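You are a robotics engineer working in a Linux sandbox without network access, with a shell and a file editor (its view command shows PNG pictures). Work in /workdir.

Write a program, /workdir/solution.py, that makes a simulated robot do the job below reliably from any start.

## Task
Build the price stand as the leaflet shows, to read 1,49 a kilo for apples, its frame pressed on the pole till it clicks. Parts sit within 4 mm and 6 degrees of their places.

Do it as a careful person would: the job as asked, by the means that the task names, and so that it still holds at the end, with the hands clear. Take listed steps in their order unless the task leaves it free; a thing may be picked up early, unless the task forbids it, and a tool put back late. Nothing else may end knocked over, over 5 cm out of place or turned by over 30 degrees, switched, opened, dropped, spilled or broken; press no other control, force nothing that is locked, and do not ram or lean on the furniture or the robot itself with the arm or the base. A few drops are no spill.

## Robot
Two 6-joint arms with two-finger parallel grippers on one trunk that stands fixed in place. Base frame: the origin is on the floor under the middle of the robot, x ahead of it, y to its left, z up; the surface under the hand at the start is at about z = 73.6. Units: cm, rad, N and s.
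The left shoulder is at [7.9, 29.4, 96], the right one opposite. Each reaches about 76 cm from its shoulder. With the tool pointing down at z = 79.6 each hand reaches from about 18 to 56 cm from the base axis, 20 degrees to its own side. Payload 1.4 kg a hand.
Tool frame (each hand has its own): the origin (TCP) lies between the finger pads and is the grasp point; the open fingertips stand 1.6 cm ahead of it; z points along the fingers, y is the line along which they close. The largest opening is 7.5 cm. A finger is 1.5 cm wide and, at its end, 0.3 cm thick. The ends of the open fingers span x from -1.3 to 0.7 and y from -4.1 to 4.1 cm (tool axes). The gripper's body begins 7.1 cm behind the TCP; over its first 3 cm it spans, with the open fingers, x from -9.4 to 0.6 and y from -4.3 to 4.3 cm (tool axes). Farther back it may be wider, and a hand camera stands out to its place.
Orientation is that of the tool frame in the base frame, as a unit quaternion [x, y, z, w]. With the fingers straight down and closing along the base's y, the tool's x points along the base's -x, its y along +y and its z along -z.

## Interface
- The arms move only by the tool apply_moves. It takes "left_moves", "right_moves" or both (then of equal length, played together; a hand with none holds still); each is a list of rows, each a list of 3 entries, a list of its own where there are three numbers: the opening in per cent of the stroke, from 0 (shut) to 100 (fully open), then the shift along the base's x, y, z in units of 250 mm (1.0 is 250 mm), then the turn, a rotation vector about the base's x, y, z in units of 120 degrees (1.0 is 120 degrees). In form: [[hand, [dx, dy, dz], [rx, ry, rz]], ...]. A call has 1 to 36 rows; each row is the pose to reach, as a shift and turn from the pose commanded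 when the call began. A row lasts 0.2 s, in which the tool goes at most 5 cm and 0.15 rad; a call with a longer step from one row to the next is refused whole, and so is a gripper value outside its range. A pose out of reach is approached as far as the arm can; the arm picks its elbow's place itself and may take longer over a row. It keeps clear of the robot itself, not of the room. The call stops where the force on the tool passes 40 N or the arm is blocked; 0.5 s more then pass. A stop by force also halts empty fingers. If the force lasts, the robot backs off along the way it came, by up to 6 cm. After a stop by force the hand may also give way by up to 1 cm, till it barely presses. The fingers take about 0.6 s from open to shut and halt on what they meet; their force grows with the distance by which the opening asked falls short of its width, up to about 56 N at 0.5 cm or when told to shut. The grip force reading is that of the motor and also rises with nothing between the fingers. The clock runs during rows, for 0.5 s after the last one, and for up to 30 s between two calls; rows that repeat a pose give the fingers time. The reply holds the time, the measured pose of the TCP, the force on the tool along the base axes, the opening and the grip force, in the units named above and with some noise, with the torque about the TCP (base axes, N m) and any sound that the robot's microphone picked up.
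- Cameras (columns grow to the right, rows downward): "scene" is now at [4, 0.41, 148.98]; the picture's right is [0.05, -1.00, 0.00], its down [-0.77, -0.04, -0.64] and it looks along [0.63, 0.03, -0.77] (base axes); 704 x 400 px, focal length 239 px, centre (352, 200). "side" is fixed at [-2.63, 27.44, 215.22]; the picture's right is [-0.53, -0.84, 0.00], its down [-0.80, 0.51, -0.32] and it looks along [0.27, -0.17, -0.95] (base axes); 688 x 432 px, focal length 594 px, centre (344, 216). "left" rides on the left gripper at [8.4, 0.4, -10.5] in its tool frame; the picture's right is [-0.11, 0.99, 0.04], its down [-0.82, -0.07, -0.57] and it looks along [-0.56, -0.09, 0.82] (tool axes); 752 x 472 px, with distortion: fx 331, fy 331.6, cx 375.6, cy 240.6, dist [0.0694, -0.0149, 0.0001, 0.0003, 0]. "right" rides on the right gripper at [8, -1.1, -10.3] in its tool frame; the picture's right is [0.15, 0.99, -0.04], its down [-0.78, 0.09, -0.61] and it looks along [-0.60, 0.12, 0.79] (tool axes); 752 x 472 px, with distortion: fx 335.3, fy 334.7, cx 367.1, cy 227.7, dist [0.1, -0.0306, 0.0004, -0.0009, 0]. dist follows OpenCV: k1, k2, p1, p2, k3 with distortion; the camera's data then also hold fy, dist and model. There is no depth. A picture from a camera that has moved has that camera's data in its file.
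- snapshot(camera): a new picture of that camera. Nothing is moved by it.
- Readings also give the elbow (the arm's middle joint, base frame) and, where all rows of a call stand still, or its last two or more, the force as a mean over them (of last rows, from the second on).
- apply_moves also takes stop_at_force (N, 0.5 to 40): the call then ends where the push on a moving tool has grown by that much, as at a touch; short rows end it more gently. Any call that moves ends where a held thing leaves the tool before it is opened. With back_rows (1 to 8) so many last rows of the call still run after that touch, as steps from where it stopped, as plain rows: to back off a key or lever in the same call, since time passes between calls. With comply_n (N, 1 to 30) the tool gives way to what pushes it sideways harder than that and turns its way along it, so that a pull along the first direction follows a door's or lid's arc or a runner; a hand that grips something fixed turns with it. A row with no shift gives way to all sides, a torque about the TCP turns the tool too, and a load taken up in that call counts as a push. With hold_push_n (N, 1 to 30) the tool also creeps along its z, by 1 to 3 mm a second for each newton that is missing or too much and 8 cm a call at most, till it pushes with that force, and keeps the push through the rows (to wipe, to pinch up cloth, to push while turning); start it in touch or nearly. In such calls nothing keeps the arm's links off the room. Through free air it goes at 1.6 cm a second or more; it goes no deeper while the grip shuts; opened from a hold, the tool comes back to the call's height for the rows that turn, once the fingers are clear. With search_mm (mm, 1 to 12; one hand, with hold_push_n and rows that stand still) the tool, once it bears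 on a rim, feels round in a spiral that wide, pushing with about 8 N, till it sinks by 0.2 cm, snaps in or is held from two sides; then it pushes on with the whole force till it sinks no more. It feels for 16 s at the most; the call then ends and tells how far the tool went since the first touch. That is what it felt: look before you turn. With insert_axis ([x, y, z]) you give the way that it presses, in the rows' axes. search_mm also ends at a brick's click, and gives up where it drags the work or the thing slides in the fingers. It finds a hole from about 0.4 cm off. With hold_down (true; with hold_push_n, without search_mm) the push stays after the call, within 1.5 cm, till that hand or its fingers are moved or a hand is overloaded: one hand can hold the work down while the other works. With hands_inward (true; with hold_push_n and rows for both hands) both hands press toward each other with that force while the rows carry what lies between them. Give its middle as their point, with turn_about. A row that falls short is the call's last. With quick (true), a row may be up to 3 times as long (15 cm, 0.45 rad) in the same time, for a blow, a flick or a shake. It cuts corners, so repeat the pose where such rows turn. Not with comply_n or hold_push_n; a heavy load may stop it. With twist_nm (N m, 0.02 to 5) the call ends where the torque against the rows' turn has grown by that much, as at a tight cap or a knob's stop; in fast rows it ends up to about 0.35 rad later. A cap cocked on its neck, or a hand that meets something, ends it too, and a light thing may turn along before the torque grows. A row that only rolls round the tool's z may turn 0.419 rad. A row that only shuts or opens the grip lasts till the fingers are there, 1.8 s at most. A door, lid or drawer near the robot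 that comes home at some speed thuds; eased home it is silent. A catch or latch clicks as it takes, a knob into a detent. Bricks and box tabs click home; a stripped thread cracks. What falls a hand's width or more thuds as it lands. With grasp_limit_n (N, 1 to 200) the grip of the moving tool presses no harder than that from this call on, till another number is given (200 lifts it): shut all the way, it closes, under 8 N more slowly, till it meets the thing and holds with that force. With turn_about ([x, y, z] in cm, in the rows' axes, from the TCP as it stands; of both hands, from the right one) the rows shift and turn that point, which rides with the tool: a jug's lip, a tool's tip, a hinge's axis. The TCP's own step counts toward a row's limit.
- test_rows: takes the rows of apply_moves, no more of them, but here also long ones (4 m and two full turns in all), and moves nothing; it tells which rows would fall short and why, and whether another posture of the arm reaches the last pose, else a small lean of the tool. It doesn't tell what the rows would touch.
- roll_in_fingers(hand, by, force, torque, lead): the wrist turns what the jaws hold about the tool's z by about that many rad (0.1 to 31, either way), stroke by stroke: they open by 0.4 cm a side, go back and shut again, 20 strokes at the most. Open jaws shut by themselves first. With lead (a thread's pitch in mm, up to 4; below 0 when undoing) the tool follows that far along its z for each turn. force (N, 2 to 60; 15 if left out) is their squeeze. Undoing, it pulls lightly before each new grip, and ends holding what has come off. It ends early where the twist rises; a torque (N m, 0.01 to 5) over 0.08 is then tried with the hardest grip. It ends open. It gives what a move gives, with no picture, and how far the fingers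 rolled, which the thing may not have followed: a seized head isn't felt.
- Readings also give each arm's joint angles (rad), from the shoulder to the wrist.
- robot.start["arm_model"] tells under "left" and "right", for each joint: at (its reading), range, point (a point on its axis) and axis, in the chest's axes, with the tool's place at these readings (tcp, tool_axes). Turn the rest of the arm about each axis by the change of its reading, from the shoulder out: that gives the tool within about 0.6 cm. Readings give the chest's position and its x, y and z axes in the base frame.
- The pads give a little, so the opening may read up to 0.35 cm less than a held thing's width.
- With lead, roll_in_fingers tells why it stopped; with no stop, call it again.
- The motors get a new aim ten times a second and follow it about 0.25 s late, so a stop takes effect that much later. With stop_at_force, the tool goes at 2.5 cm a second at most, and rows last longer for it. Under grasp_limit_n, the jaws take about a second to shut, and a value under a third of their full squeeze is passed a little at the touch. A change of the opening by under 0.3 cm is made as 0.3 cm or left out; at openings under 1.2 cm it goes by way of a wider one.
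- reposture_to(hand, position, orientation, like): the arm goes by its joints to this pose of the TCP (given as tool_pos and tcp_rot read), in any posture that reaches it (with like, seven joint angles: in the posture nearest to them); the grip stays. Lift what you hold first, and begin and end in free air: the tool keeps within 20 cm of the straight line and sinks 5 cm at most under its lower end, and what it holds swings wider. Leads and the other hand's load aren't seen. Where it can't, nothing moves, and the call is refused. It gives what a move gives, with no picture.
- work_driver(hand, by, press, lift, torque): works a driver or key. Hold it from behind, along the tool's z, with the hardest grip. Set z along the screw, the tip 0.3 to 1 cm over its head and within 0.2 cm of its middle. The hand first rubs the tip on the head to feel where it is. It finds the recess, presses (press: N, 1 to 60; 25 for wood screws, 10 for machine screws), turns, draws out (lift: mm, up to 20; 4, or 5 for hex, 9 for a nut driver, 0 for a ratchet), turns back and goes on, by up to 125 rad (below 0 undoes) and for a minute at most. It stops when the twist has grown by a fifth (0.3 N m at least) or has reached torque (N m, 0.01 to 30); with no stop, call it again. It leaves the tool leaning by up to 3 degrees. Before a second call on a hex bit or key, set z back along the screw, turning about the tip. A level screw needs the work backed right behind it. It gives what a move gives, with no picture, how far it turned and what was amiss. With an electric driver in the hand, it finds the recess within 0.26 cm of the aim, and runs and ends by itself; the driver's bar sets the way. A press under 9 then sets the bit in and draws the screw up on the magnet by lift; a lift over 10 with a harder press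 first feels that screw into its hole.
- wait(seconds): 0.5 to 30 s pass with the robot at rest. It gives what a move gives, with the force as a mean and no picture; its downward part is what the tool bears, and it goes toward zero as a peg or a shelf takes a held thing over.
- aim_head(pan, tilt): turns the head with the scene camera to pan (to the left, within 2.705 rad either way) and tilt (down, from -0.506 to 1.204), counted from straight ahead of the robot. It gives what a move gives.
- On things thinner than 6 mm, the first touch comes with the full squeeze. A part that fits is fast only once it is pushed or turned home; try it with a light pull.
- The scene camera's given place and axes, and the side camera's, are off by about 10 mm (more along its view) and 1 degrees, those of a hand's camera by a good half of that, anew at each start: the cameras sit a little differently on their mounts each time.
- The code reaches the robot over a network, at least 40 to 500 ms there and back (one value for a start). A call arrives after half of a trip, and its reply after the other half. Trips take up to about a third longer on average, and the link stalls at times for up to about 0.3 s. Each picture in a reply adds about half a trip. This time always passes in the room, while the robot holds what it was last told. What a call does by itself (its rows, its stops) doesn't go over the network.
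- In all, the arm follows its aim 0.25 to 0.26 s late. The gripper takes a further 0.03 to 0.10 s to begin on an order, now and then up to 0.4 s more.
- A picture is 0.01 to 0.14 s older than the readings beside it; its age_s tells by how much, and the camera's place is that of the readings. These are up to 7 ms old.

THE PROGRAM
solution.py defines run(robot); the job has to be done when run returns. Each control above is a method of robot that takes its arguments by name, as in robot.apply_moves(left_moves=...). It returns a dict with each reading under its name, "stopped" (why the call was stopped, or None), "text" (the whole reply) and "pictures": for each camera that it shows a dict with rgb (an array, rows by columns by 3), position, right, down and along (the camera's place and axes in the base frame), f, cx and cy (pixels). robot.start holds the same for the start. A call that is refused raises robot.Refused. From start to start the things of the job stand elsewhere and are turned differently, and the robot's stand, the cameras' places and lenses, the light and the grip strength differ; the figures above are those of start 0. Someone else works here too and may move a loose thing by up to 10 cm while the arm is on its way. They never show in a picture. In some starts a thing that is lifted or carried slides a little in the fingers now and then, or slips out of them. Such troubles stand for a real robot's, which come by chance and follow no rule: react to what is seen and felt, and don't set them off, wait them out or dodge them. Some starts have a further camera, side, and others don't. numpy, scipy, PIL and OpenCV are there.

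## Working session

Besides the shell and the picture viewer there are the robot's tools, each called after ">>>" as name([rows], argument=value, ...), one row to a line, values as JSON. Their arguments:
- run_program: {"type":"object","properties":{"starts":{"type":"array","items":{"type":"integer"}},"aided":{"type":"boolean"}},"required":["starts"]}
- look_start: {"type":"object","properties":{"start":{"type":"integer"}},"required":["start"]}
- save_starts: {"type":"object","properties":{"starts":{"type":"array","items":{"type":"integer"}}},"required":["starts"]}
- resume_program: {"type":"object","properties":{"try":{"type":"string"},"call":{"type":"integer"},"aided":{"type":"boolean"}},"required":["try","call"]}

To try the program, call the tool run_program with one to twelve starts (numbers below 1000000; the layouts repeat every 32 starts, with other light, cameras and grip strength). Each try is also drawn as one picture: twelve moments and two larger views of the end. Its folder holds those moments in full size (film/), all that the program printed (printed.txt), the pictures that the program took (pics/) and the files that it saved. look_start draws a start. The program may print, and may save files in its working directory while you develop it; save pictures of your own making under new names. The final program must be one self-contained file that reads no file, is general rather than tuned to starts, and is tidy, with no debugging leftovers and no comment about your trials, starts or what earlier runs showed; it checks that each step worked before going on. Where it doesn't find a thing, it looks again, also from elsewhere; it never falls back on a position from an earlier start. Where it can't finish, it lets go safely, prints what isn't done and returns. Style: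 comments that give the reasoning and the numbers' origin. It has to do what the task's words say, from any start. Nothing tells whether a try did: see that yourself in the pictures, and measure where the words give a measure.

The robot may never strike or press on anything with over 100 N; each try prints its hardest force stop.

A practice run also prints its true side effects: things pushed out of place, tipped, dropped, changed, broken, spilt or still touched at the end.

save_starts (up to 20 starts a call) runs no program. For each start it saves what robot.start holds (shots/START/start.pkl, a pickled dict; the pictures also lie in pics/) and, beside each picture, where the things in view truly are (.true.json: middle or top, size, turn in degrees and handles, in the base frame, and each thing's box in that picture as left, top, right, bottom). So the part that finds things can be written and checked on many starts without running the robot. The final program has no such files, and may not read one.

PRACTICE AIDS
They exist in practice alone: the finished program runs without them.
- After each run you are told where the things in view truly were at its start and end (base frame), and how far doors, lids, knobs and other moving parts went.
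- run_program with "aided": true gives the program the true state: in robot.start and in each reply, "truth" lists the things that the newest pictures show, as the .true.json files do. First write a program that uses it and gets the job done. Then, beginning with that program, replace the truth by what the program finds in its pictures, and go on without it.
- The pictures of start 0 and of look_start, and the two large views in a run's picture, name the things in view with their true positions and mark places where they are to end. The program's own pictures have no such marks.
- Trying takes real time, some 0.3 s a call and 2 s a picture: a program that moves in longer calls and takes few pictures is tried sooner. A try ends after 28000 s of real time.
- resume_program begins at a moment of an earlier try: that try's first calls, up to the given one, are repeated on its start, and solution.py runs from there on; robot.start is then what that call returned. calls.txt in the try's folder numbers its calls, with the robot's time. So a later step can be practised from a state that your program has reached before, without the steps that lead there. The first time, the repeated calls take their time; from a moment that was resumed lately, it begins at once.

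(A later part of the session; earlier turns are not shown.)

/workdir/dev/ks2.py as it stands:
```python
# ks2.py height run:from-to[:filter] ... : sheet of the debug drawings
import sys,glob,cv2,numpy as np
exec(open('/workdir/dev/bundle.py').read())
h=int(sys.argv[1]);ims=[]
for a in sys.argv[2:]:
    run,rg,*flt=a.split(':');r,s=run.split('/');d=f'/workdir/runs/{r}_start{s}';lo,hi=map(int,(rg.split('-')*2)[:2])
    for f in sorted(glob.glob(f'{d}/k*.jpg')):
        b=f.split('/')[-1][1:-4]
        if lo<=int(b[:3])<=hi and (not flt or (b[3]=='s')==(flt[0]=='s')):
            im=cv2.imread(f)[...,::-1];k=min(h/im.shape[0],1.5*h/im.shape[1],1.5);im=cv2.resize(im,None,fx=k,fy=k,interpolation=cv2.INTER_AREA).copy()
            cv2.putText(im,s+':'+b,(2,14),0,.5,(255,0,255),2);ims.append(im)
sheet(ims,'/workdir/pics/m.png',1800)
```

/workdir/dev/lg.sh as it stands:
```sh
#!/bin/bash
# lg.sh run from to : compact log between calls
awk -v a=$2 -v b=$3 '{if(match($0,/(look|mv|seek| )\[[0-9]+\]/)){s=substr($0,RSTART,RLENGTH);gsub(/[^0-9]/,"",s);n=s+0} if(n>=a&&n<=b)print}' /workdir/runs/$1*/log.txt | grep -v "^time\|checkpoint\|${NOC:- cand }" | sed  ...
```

View /workdir/pics/m.png

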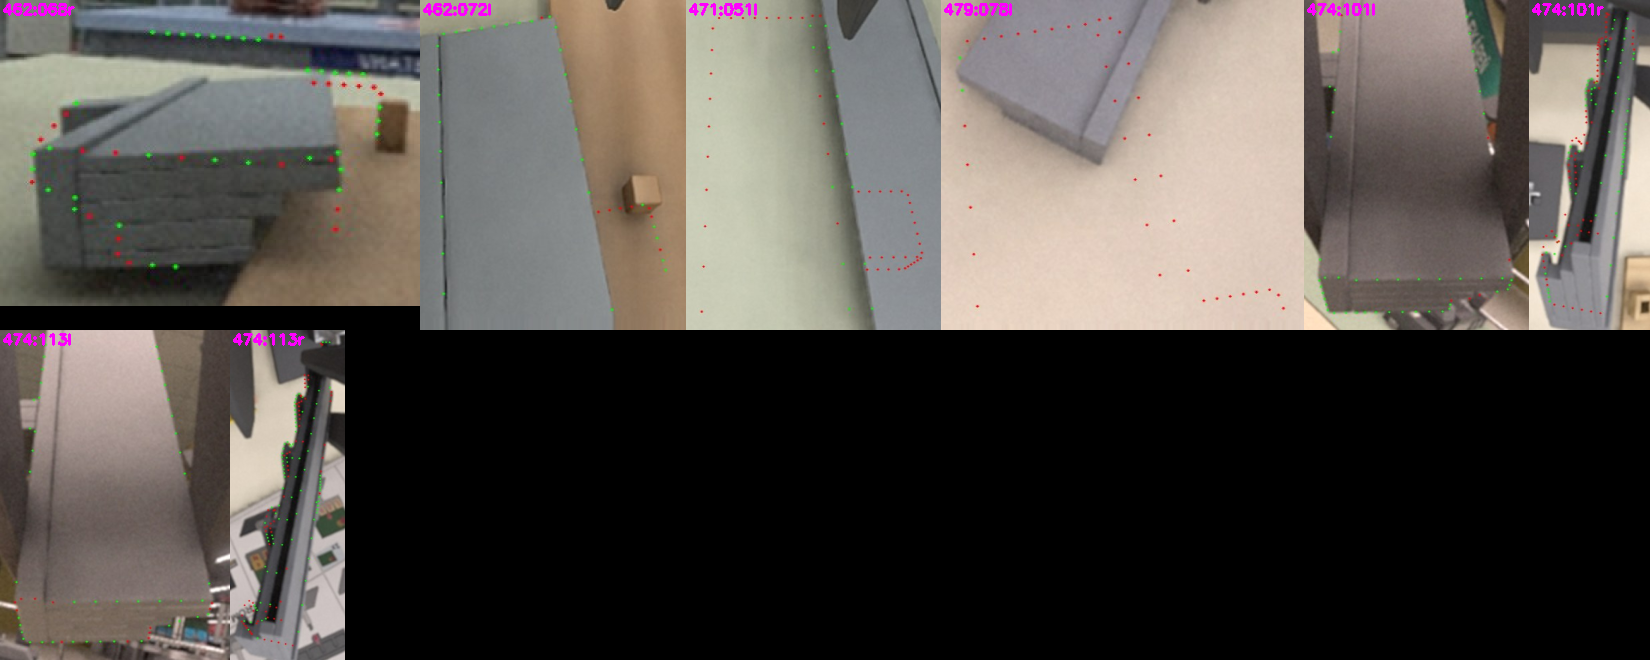

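```bash
cd /workdir && NOC=xxxx dev/lg.sh 049_start471 314 456 130 | grep -v "settle\| grip\|^off\|cand foot\|cand board\|cand rack\|scene True\|travel" | cut -c1-110 | awk 'NR<42 || /Trouble|figure|try|Check|height|Not/' | head -80; python3 dev/ks2.py 300 049/471:315-336
```

```text
 mv[314] l trace 5.5 miss [0.1 0.0 0.0] F [-0.2, 0.1, -2.7]
 look[315] l S[0.7] card:0.8 board:0.6 dl[0.0 0.0 -0.0 -0.0 0.2 0.0] d_card[0.2 0.0 -0.0 0.3 -0.4 -0.2]
 [316] apply_moves: NOTE ['heard: thud', 'stopped in row 20 (left hand): the held thing left the tool; the com
Trouble with the card: the left arm was stopped (stopped in row 20 (left hand): the held thing left the tool; 
===== card
 cand card [37.6 12.8 74.7] yaw -83 up 1.0 col 0.5 edge 0.41
 cand card [36.2 4.4 74.7] yaw -58 up 1.0 col 0.5 edge 0.30
 cand card [35.5 8.5 74.7] yaw -106 up 1.0 col 0.5 edge 0.43
 cand card [32.8 12.1 74.9] yaw -116 up -0.0 col 0.4 edge 0.17
 cand card [43.4 6.5 75.] yaw -117 up 0.0 col 0.5 edge 0.16
 cand card [29.8 8.5 74.6] yaw -87 up -0.0 col 0.4 edge 0.52
 cand card [35.9 8.5 73.9] yaw -106 up 1.0 col 0.5 edge 0.48
 look[324] l S[0.7] foot:0.9 board:0.7 rack:0.9 dl[0. 0.4 0.3 -0.5 -0.3 0.4]
 cand card [37.0 15.3 73.9] yaw -106 up 1.0 col 0.6 edge 0.28
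 cand card [38.7 13.3 73.9] yaw -78 up 1.0 col 0.6 edge 0.45
 cand card [38.8 13.3 73.9] yaw -76 up 1.0 col 0.6 edge 0.43
 cand card [39.3 12.7 74.3] yaw -60 up -0.0 col 0.8 edge 0.47
 cand card [49.7 18.8 74.2] yaw -60 up -0.0 col 0.8 edge 0.51
 cand card [49.6 18.6 74.2] yaw -60 up 0.0 col 0.7 edge 0.50
 cand card [36.5 13.0 73.8] yaw -97 up 1.0 col 0.6 edge 0.36
 seek[324] card left True 0.9s table
 figure card left apples
Trouble with the card: no hand can reach the card
===== card
 cand card [33.4 8.7 74.7] yaw 89 up 1.0 col 0.4 edge 0.44
 cand card [35.7 12.5 74.7] yaw 89 up 1.0 col 0.4 edge 0.36
 cand card [37.8 8.9 74.7] yaw 93 up 1.0 col 0.5 edge 0.31
 cand card [33.1 12.2 74.8] yaw -115 up -0.0 col 0.5 edge 0.21
 cand card [43.1 7.6 74.8] yaw 78 up -0.0 col 0.4 edge 0.23
 cand card [31.2 7.2 74.8] yaw -79 up -0.0 col 0.4 edge 0.08
 look[329] l S[0.7] foot:0.9 board:0.7 rack:0.7 dl[-0.0 0.3 0.1 -0.4 -0.3 0.0]
 cand card [38.0 13.7 74.] yaw 99 up 1.0 col 0.5 edge 0.27
 cand card [38.3 7.6 74.7] yaw 154 up 1.0 col 0.5 edge 0.28
 cand card [38.4 12.4 73.9] yaw 109 up 1.0 col 0.5 edge 0.31
 cand card [35.0 13.3 74.9] yaw 68 up 0.0 col 0.6 edge 0.12
 cand card [46.1 8.7 74.9] yaw 68 up 0.0 col 0.6 edge 0.12
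 cand card [38.1 13.0 73.9] yaw 97 up -0.0 col 0.5 edge 0.38
 seek[329] card left True 0.4s foot
 figure card left back
 look[331] l S[0.7] foot:0.9 card:0.7 pole:0.0 frame:0.6 nine:0.8 one:0.8 kilo:0.6 four:0.8 dl[-0.0 0.4 0.0 0.
 look[333] l S[0.7] foot:0.8 card:0.7 pole:0.0 frame:0.7 nine:0.8 one:0.6 kilo:0.8 four:0.8 dl[-0.1 0.0 -0.0 -
try 2 [0.0 -0.0 -2.2]
height 0.15
height -0.02
 figure tile one right one
height 0.01
 figure tile four right four
height -0.03
 figure tile nine right nine
height -0.02
 figure tile kilo right kilo
height 0.11
 figure card right back
Check: the card reads as "back"
height -0.11
 figure card right back
Check: the card reads as "back"
 figure card left apples
Trouble with the card: the card can't be seen where expected
Trouble with the card: the left arm didn't get where it was sent
Trouble with the card: the left arm didn't get where it was sent
Trouble with the card: the left arm didn't get where it was sent
Not done: card, check
```

View /workdir/pics/m.png

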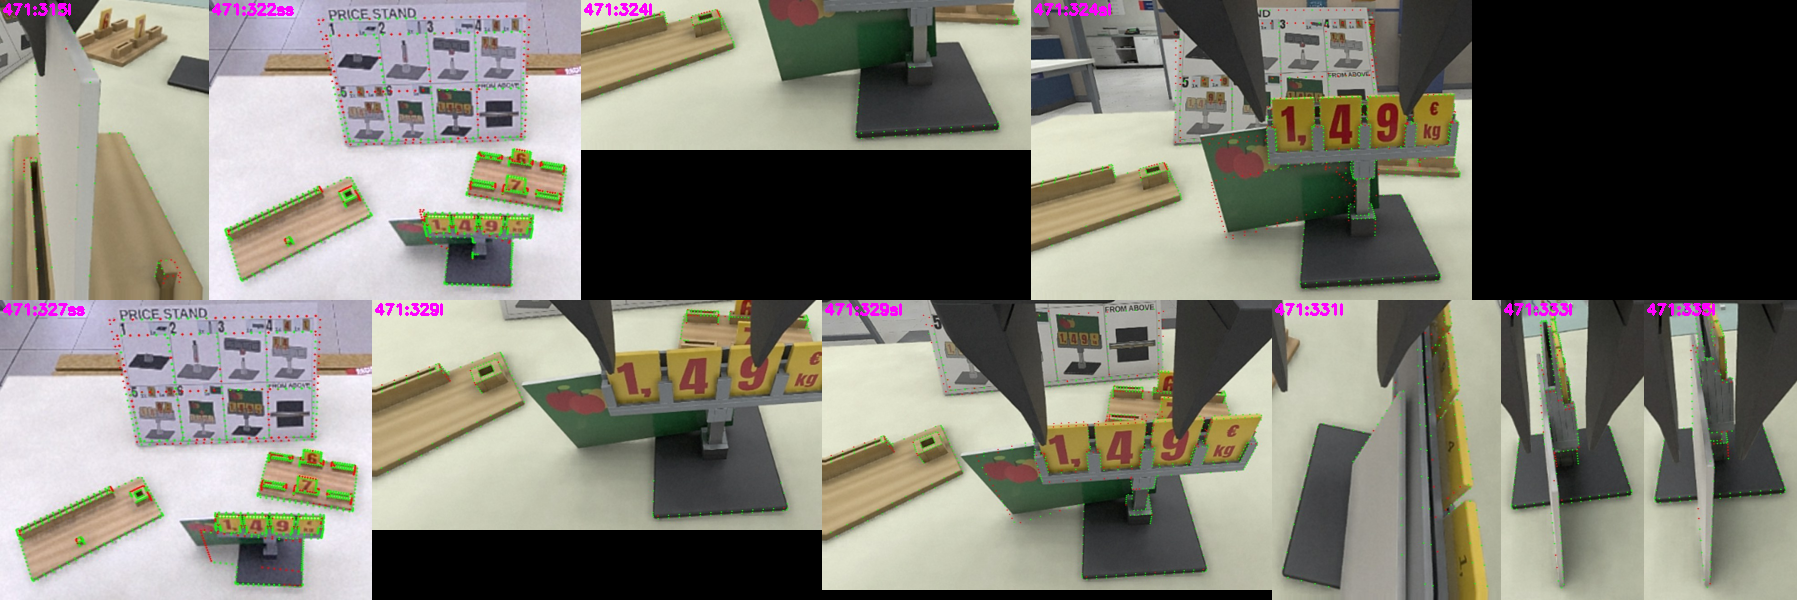

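```bash
cd /workdir && dev/lg.sh 049_start471 418 446 150 | grep -v "settle\|scene True" | cut -c1-125; dev/lg.sh 049_start471 176 184 100; python3 dev/ks2.py 330 049/471:432-441
```

```text
 mv[418] l trace 5.0 miss [-0.1 -0.0 -0.1] F [-0.4, -0.3, -2.5]
 mv[419] l travel 40.8 miss [-0.0 0.1 0.1] F [-1.8, -2.4, -2.6]
 mv[420] r travel 46.5 miss [0.0 -0.0 0.0] F [-1.3, 1.5, -1.6]
 mv[421] r travel 58.8 miss [-0.1 -0.1 -0.0] F [0.4, -4.3, -2.5]
 look[422] r S[0.7] foot:0.9 pole:0.6 frame:0.7 card:0.6 nine:0.8 one:0.8 kilo:0.7 four:0.8 dr[0.5 0.0 0.4 0.2 -0.5 -0.1] d_t
height -0.02
 figure tile one right one
 look[423] r S[0.7] foot:0.9 pole:0.6 frame:0.6 card:0.6 nine:0.8 one:0.8 kilo:0.6 four:0.9 dr[0.0 0. 0. 0.0 -0.0 -0.0] d_til
height 0.01
 figure tile four right four
 look[424] r S[0.7] foot:0.9 pole:0.6 frame:0.6 card:0.6 nine:0.8 one:0.8 kilo:0.6 four:0.8 dr[0. 0. 0. 0.0 -0.0 -0.0] d_tile
height -0.03
 figure tile nine right nine
 look[425] r S[0.6] foot:0.9 pole:0.6 frame:0.6 card:0.6 nine:0.8 one:0.8 kilo:0.6 four:0.8 dr[0.0 0. 0. 0.0 -0.0 -0.0] d_til
height -0.02
 figure tile kilo right kilo
 look[426] r S[0.7] foot:0.9 pole:0.6 frame:0.6 card:0.7 nine:0.8 one:0.8 kilo:0.7 four:0.8 dr[-0.0 -0. -0.0 0. -0.0 0.] d_ca
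height 0.11
 figure card right back
Check: the card reads as "back"
===== card
 mv[427] r travel 58.7 miss [0.0 -0.2 0.1] F [2.0, -1.3, 1.4]
 mv[430] r travel 59.0 miss [-0.1 0.0 -0.0] F [0.1, -2.4, -1.0]
 look[431] r S[0.7] foot:0.9 pole:0.6 frame:0.6 card:0.7 nine:0.8 one:0.8 kilo:0.6 four:0.8 dr[0.1 0.0 0.2 0.1 0.1 -0.0] d_ca
height -0.11
 figure card right back
Check: the card reads as "back"
 seek[431] card scene False 0.0s frame
 mv[432] r travel 58.9 miss [0.0 -0.0 -0.0] F [1.5, -1.5, 0.8]
 mv[433] l travel 45.6 miss [-0.0 -0.1 0.0] F [-2.7, 1.7, -1.6]
 look[434] l S[0.6] foot:0.8 board:0.6 rack:0.6 dl[0.1 0.2 0.0 -0.5 -0.0 0.0]
 seek[434] card left False 0.3s frame
 mv[436] l travel 9.1 miss [-0.1 -0.0 0.0] F [-0.6, 2.6, -1.1]
 look[437] l S[0.7] foot:0.9 board:0.7 rack:0.0 dl[-0.1 0.1 0.1 0.1 0.2 -0.]
 seek[437] card left False 0.3s frame
 mv[438] l travel 10.6 miss [0.1 -0.0 -0.1] F [0.1, 0.3, -1.4]
 look[439] l S[0.8] foot:0.8 board:0.0 rack:0.8 dl[-0.1 -0.0 -0.0 -0.1 -0.0 0.2]
 seek[439] card left True 0.4s foot
 figure card left apples
 mv[440] l travel 15.8 miss [1.7 -0.1 0.3] F [3.8, 0.5, 4.6]
 look[441] l S[0.33, 0.2] foot:0.6 card:0.2 pole:0.0 frame:0.3 nine:0.5 one:0.0 kilo:0.4 four:0.5 dl[0. 0. 0. 0. 0. 0.] d_car
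Trouble with the card: the card can't be seen where expected
===== card
 mv[442] l trace 5.0 miss [0.7 -0.1 -0.1] F [3.2, -0.2, -2.2]
 mv[443] l travel 53.3 miss [-0.0 -0.1 -0.0] F [1.7, 2.2, 1.1]
 seek[445] card scene False 0.1s foot
Trouble with the card: the left arm didn't get where it was sent
===== card
 look[176] r+l S[0.7] foot:0.00/0.9 pole:0.00/0.6 frame:0.81/0.7 one:0.76/0.8 dr[-0.1 0.0 -0.0 -0.3 
height 0.03
===== tile four
 mv[177] r travel 63.6 miss [0.2 -0.0 0.0] F [1.6, -1.3, 1.5]
 mv[178] l travel 35.4 miss [0.4 -0.1 0.5] F [-4.0, 1.6, 0.5]
 look[179] l S[0.6, 0.6] rack:0.7 nine:0.0 seven:0.5 kilo:0.0 six:0.7 four:0.6 dl[0.2 0.0 -0.1 0.0 0
 mv[180] l trace 3.1 miss [-0.1 0.0 0.] F [-5.7, 2.3, 0.6]
 look[181] l S[0.7] rack:0.7 nine:0.0 seven:0.7 kilo:0.1 six:0.8 four:0.7 dl[-0.0 0.0 -0.0 0.1 -0.2 
 mv[182] l settle 0.6 miss [0.7 0.0 0.3] F [-1.1, 1.2, 0.5] w3.99
 mv[183] l settle 0.6 miss [0.1 0.2 -0.0] F [-4.3, 1.1, 0.3] w3.99
Trouble with the tile four: the left hand can't reach that far
===== tile four
 mv[184] l trace 5.0 miss [-0.4 -0.0 -0.5] F [2.3, -0.4, -1.7]
```

View /workdir/pics/m.png

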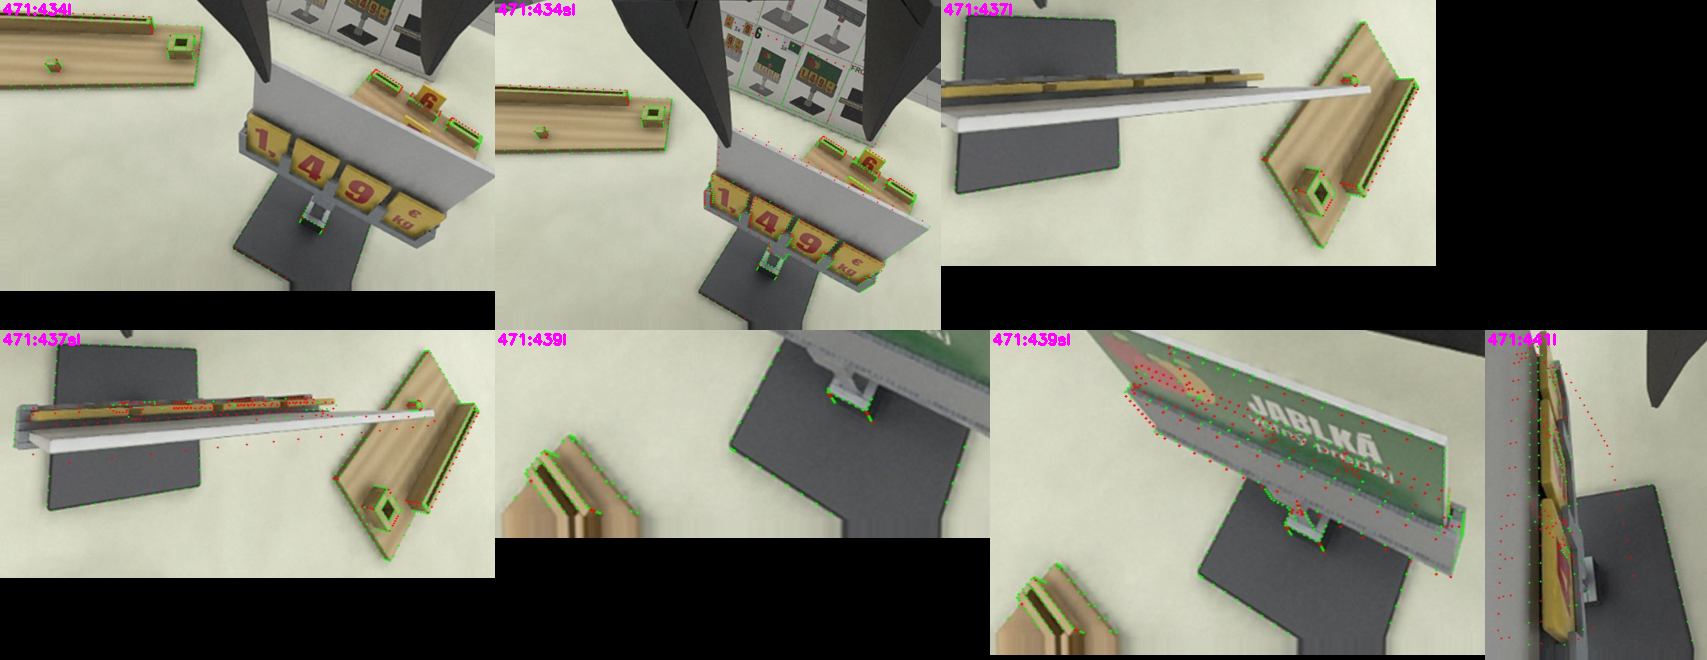

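```bash
cd /workdir && wc -l src/*.py && cat src/h_job.py
```

```text
   115 src/a_geom.py
   319 src/b_arm.py
   370 src/c_vision.py
   251 src/d_world.py
   265 src/e_rig.py
   359 src/f_survey.py
   282 src/g_hands.py
   299 src/h_job.py
  2260 total


# ------------------------------------------------------------------- the job

SEATED = (0.03, 0.03, 0.03, 0.02, 0.02, 0.025)
ENTERED = (0.04, 0.04, 0.6, 0.02, 0.02, 0.025)
ROUND = np.array([(1, 0, 0), (0, 1, 0), (-1, 0, 0), (0, -1, 0), (1, 0, 0), (0, 0, 0)])


class Job(Hands):
    """The leaflet's steps."""

    def seats(self, name):
        """A part's seats on its parent. The pole and the foot are square, so only
        the frame decides which way the stand faces."""
        seats = self.world.at(*JOINTS[name].seat) @ rz(np.arange(4) * np.pi / 2)
        if name == "frame":
            return seats[[np.argmin(apart(self.world.poses["pole"] @ seats, self.station)[1])]]
        return seats if name == "pole" else seats[:1]

    def effort(self, station):
        """The cost of the whole job with the stand at a station, by a dry run."""
        world, total, self.station = self.world, 0, station
        saved = dict(world.poses), dict(world.rests)
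        world.poses["foot"] = station
        for name, joint in list(JOINTS.items())[1:]:
            goals = world.poses[joint.parent] @ self.seats(name)
            total += (self.plan(name, Grasps(world, kind_of(name)), goals, tries=6) or [30])[0]
            world.poses[name], world.rests[name] = goals[0], (joint.parent, SEATED, None)
        world.poses, world.rests = saved
        return total

    def rough_effort(self, stations):
        """The same for many stations at once, by the arms' reach alone."""
        world, total, seats = self.world, 0, {"table": stations[:, None, None]}

        def least(arm, costs):
            """Over some of the cheaper grasps, and the four ways round of a square part."""
            i = self.rng.permutation(np.flatnonzero(costs <= costs.min() + 5))[:48 // len(turns)]
            slack = np.min([arm.joints(seats[name] @ turns @ M @ grasps.tool[i])[1] for M in ways], axis=0)
            return np.min(costs[i] + np.where(slack > 0, 2 / (0.5 + abs(slack)), np.inf), axis=(1, 2))

        for name, joint in JOINTS.items():
            seats[name], grasps = seats[joint.parent] @ world.at(*joint.seat), Grasps(world, kind_of(name))
            turns = rz(np.arange(4 if name in ("foot", "pole") else 1)[:, None] * np.pi / 2)
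            ways, costs = (np.eye(4), HOVER @ joint.poses(world.scale)[0]), []
            for arm in self.arms:
                picks = self.pick_costs(arm, name, grasps)
                costs += [least(arm, picks), picks.min() + HANDOVER + least(arm.other, 3 * grasps.cost)]
            total += np.min(costs, axis=0).clip(0, 30)
        return total

    def choose_station(self):
        """Where to build: a free spot, well on the table, that the parts get to
        with little strain and few changes of hands. Near the middle, the idle hand
        can look on best."""
        world, others = self.world, [n for n in self.world.poses if n != "foot"]
        x, y, yaw = grid(range(28, 51, 2), range(-36, 37, 2), rad(range(-145, 0, 20)))
        stations = shift(x, y, world.table) @ rz(yaw)
        foot, frame = placed(stations, world.balls("foot")), placed(stations, world.balls("frame", shift(0, 0, 5))[::3])
        room = world.room(np.hstack([foot, frame]), only=others)
        jut = np.maximum(0.5 - self.inland(foot), 0)
        free, cost = (room > 1.5) & (jut < 2.5), np.full(len(x), np.inf)
        extra = 0.08 * np.hypot(x - 33, y) + abs(yaw + rad(45)) + 5 / np.maximum(room, 1) + 3 * jut
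        if free.any():
            cost[free] = extra[free] + self.rough_effort(stations[free])
        tried = [(self.effort(M) + 1, M) for M in world.poses["foot"] @ rz(np.arange(4) * np.pi / 2)
                 if -2.2 < yaw_of(M) < 0 and not self.holder("foot")]
        while len(tried) < 10 and np.isfinite(cost.min()):
            i = np.argmin(cost)
            tried.append((self.effort(stations[i]) + extra[i], stations[i]))
            # What the rough count has missed at this station, it will have at similar ones.
            distance = np.hypot(x - x[i], y - y[i]) / 15 + 2 * abs(yaw - yaw[i])
            cost += np.where(distance < 0.3, np.inf, np.clip(tried[-1][0] + 2 - cost[i], 0, 8) * np.exp(-distance ** 2))
        if not tried:
            raise Trouble("there is no room for the stand")
        self.station = min(tried, key=lambda option: option[0])[1]

    def place_foot(self):
        world = self.world
        self.choose_station()
        goals = self.station @ rz(np.arange(4) * np.pi / 2)
        distance, angle = apart(goals, self.place("foot"))
        if not self.holder("foot") and np.any((distance < 1) & (angle < 0.1)):
            return
        arm = self.fetch("foot", goals)
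        goal = goals[np.argmin(self.put_costs(arm, "foot", inv(arm.in_hand)[None], vec(arm.width), goals))]
        self.reach(arm, shift(0, 0, LIFT["foot"]) @ goal @ inv(arm.in_hand))
        self.look([arm], ["foot"], ["foot"])
        arm.trace([shift(0, 0, z) @ world.level(self.place("foot")) @ inv(arm.in_hand) for z in (1.5, -0.8)], 0.5)
        world.move("foot", world.level(self.place("foot")))
        world.rests["foot"] = ("table", ON_TABLE, None)
        self.release(arm, 3)
        self.look([arm], ["foot"], ["foot"])

    def onlookers(self, arm, name, seat):
        """The hands that watch a part go in. The working hand's own camera sees a
        flat part edge-on and can mistake one wall for the next, so the other one
        looks on obliquely, best from the front."""
        def merit(direction):
            x, y, z = direction @ seat[:3, :3]
            return -abs(abs(y) - 0.6) - abs(z - 0.5) - 0.15 * y

        half, _, height = self.world.shape(name).hi.max(0)
        points = apply(seat @ self.world.at(0, 0, JOINTS[name].depth), np.transpose(grid([-half, 0, half], [0], [-4, 1, height])))
        watching = self.face(arm.other, points, merit, (23, 28, 33, 38), self.world.company("foot") + [name],
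                             busy=arm.joints(seat @ inv(arm.in_hand))[0])
        return [arm, arm.other] if watching else [arm]

    def insert(self, name):
        world, joint = self.world, JOINTS[name]
        seats = self.seats(name)
        arm = self.fetch(name, world.poses[joint.parent] @ seats)
        seat = seats[np.argmin(self.put_costs(arm, name, inv(arm.in_hand)[None], vec(arm.width), world.poses[joint.parent] @ seats))]
        marks, way, peg = world.company("foot") + [name], joint.poses(world.scale), joint.way is SPIRAL
        home = 0.5 if kind_of(name) == "tile" else -0.4     # a tile drops its last bit: the fingers don't fit into its pocket

        def tool(M):
            return world.poses[joint.parent] @ seat @ M @ inv(arm.in_hand)

        def offset():
            return (inv(world.poses[joint.parent] @ seat) @ self.place(name))[:3, 3]

        def watch():
            before = arm.in_hand
            self.look(eyes, marks, [name, joint.parent])
            if apart(before, arm.in_hand)[1] > 0.2:     # too much for the way as it was planned
                raise Trouble(f"the {name} has turned in the fingers")
            self.note("off", twist(inv(world.poses[joint.parent] @ seat) @ self.place(name)))

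        def down():
            return "snap" in arm.heard or offset()[2] < home + 1.4

        def enter(way):
            """One try to get the part into its opening and down."""
            watch()
            arm.line(tool(way[0]), step=0.5)
            watch()
            arm.settle(tool(way[0]), vec(0.12, 0.12, 0.35, 0.025, 0.025, 0.015), arm.in_hand)
            against = shift(*-0.25 * peg * arm.skid())
            arm.trace([tool(way[1]), *against @ tool(way[2:-1]), tool(way[-1])], 0.2)
            if "snap" in arm.heard:
                return True
            watch()
            x, y, z = offset()
            self.note("try", len(eyes), np.round([x, y, z - joint.depth * world.scale], 2))
            if abs(x) > 0.4 or abs(y) > 0.3 or z > joint.depth * world.scale - 0.45:
                return False
            arm.trace([tool(shift(0, 0, max(z, home))), tool(shift(0, 0, home))], 0.3)
            if not down():      # askew, it wedges; rocking by 3 degrees frees it
                self.note("try", "rock")
                arm.trace([tool(turn(0.05 * side * [peg, 1, 0], joint.depth * UP) @ shift(0, 0, home)) for side in ROUND], 0.3)
            return down()

        self.reach(arm, tool(HOVER @ way[0]))
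        self.note("mark", name)
        eyes, bias = self.onlookers(arm, name, world.poses[joint.parent] @ seat), np.zeros(3)
        for _ in range(4):
            if enter(shift(*bias) @ way):
                break
            bias = -0.25 * peg * offset() * [1, 1, 0]       # or it would miss the same way again
            arm.trace([shift(0, 0, way[0][2, 3] + 1 - offset()[2]) @ arm.tool], 0.4)
        else:
            raise Trouble(f"the {name} doesn't go in")
        for force in (12, 17, 22, 27, 32) if name == "frame" else ():
            if "snap" not in arm.heard:
                arm.press(force)
                self.note("try", force)
        if name == "frame" and "snap" not in arm.heard:
            raise Trouble("the frame doesn't click")
        world.move(name, self.place(name))
        world.rests[name] = (joint.parent, ENTERED, seat)
        self.release(arm, 1.2)
        self.verify(eyes, [name])

    def verify(self, eyes, names):
        """Looks whether parts that were let go sit on their seats."""
        world = self.world
        for name in names:
            parent, _, seat = world.rests[name]
            world.move(name, world.poses[parent] @ seat)
            # The click vouches for the frame's height.
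            world.rests[name] = (parent, SEATED if name == "frame" else ENTERED, seat)
        self.look(eyes, world.company("foot"), names)
        for name in names:
            parent, _, seat = world.rests[name]
            height = (inv(world.poses[parent] @ seat) @ world.poses[name])[2, 3]
            self.note("height", height)
            if height > 0.35:
                raise Trouble(f"the {name} sits {height:.1f} cm too high")
            world.rests[name] = (parent, SEATED, seat)

    def inspect(self, names):
        """With the hands clear, looks at the stand from its front. Gives those of
        the parts that are not on their seats or don't read as they should."""
        world, amiss = self.world, []
        points = apply(world.poses["foot"] @ rz(yaw_of(self.station) - yaw_of(world.poses["foot"])),
                       np.transpose(grid([-9, 0, 9], [0], [5, 14, 23])))
        front = unit(apply(world.poses["frame"] if world.rests["frame"][0] == "pole" else self.station, [0, -90, 40]) - points.mean(0))
        arm = next((arm for arm in self.arms[::-1] if self.face(arm, points, lambda u: 3 * u @ front, (26, 31, 36), world.company("foot"))), None)
        if arm is None:
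            raise Trouble("no hand gets to look at the stand")
        for name in names:
            try:
                self.verify([arm], [name])
                label = kind_of(name) in ("tile", "card") and self.figure({arm.side: arm.view}, arm.side, name)
                if label and label not in name + " apples":
                    raise Trouble(f"the {name} reads as \"{label}\"")
            except Trouble as trouble:
                print("Check:", trouble)
                amiss.append(name)
        return amiss

    def withdraw(self):
        """Takes both arms away from the things, an empty hand along its fingers
        and a full one upward, and notes a part that has left its hand."""
        for arm in self.arms:
            if arm.held:
                arm.send([arm.aim])     # the fingers go on shutting
                if arm.width < 0.6 * arm.firm - 0.02:
                    self.world.settle(arm.held, self.world.level(self.place(arm.held)))
                    arm.held, arm.load = None, 0
        for arm in 2 * sorted(self.arms, key=lambda arm: bool(arm.held)):       # one may be in the other's way
            with contextlib.suppress(Trouble):
                if self.room(arm, arm.q) < 2:
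                    arm.trace([shift(0, 0, 5) @ arm.tool if arm.held else arm.tool @ BACK], 0.6)
            with contextlib.suppress(Trouble):
                self.park(arm)
                arm.opening = 0 if arm.held else STROKE     # shut, the fingers hide more from the camera

    def recover(self, name):
        """After a trouble: stands back and sees where things are now. Tells whether
        the part is in its place after all."""
        self.withdraw()
        views = self.overview()
        for plate in PLATES:
            if not self.holder(plate):
                self.seek(views, "scene", plate, 14) or self.seek(views, "scene", plate, *ANYWHERE)
        if self.holder(name) or name in ("foot", "check"):
            return False
        if self.world.rests[name][2] is not None and not self.inspect([name]):
            return True
        self.seek(views, "scene", name, 25)
        self.find(name, self.world.middle(name))
        return False

    def put_down(self, arm):
        """Leaves what a hand holds on a free spot of the table, as low as it can."""
        world, name = self.world, arm.held
        x, y, yaw, pitch = grid(range(30, 56, 4), range(-44, 45, 4), rad(range(0, 360, 45)), rad([-45, 0, 45]))
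        tools = shift(x, y, 0) @ rz(yaw) @ DOWN @ ry(pitch)
        tools = tools[self.inland(placed(tools, world.balls(name, arm.in_hand))) > 10]      # it may topple and roll
        heights = placed(tools, world.balls(name, arm.in_hand))[..., 2]
        tools[:, 2, 3] = world.table + 4 - np.minimum(heights.min(1), -2)
        q, slack = arm.joints(tools)
        i = np.argmax(np.minimum(np.minimum(self.room(arm, q), slack), 2.5) - 0.1 * np.ptp(heights, axis=1))
        self.go(arm, q[i])
        arm.trace([shift(0, 0, -4) @ tools[i]], 0.5)
        self.release(arm, 3)
        self.park(arm)

    def step(self, name, attempt):
        """Does one step. Gives the steps that turn out to need doing again."""
        self.daring = 0.5 * min(attempt, 2)
        if name == "survey":
            self.withdraw()
            self.survey(attempt)
        elif attempt and self.recover(name):
            pass
        elif name == "foot":
            self.place_foot()
        elif name == "check":
            self.withdraw()
            amiss = self.inspect(list(JOINTS)[3:])
            return amiss + ["check"] * bool(amiss)
        else:
            self.insert(name)
        return []

    def build(self):
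        steps, attempts = ["survey", *JOINTS, "check"], collections.Counter()
        while steps and attempts[steps[0]] < 7:
            name = steps[0]
            self.note("=====", name)
            try:
                steps = self.step(name, attempts[name]) + steps[1:]
            except (Trouble, self.robot.Refused) as trouble:
                print(f"Trouble with the {name}: {trouble}")
            attempts[name] += 1
        print("Not done: " + ", ".join(steps) if steps else "The price stand is built.")
        for arm in self.arms:
            with contextlib.suppress(Trouble, self.robot.Refused):
                self.withdraw()
                if arm.held:
                    self.put_down(arm)


def run(robot):
    Job(robot).build()
```

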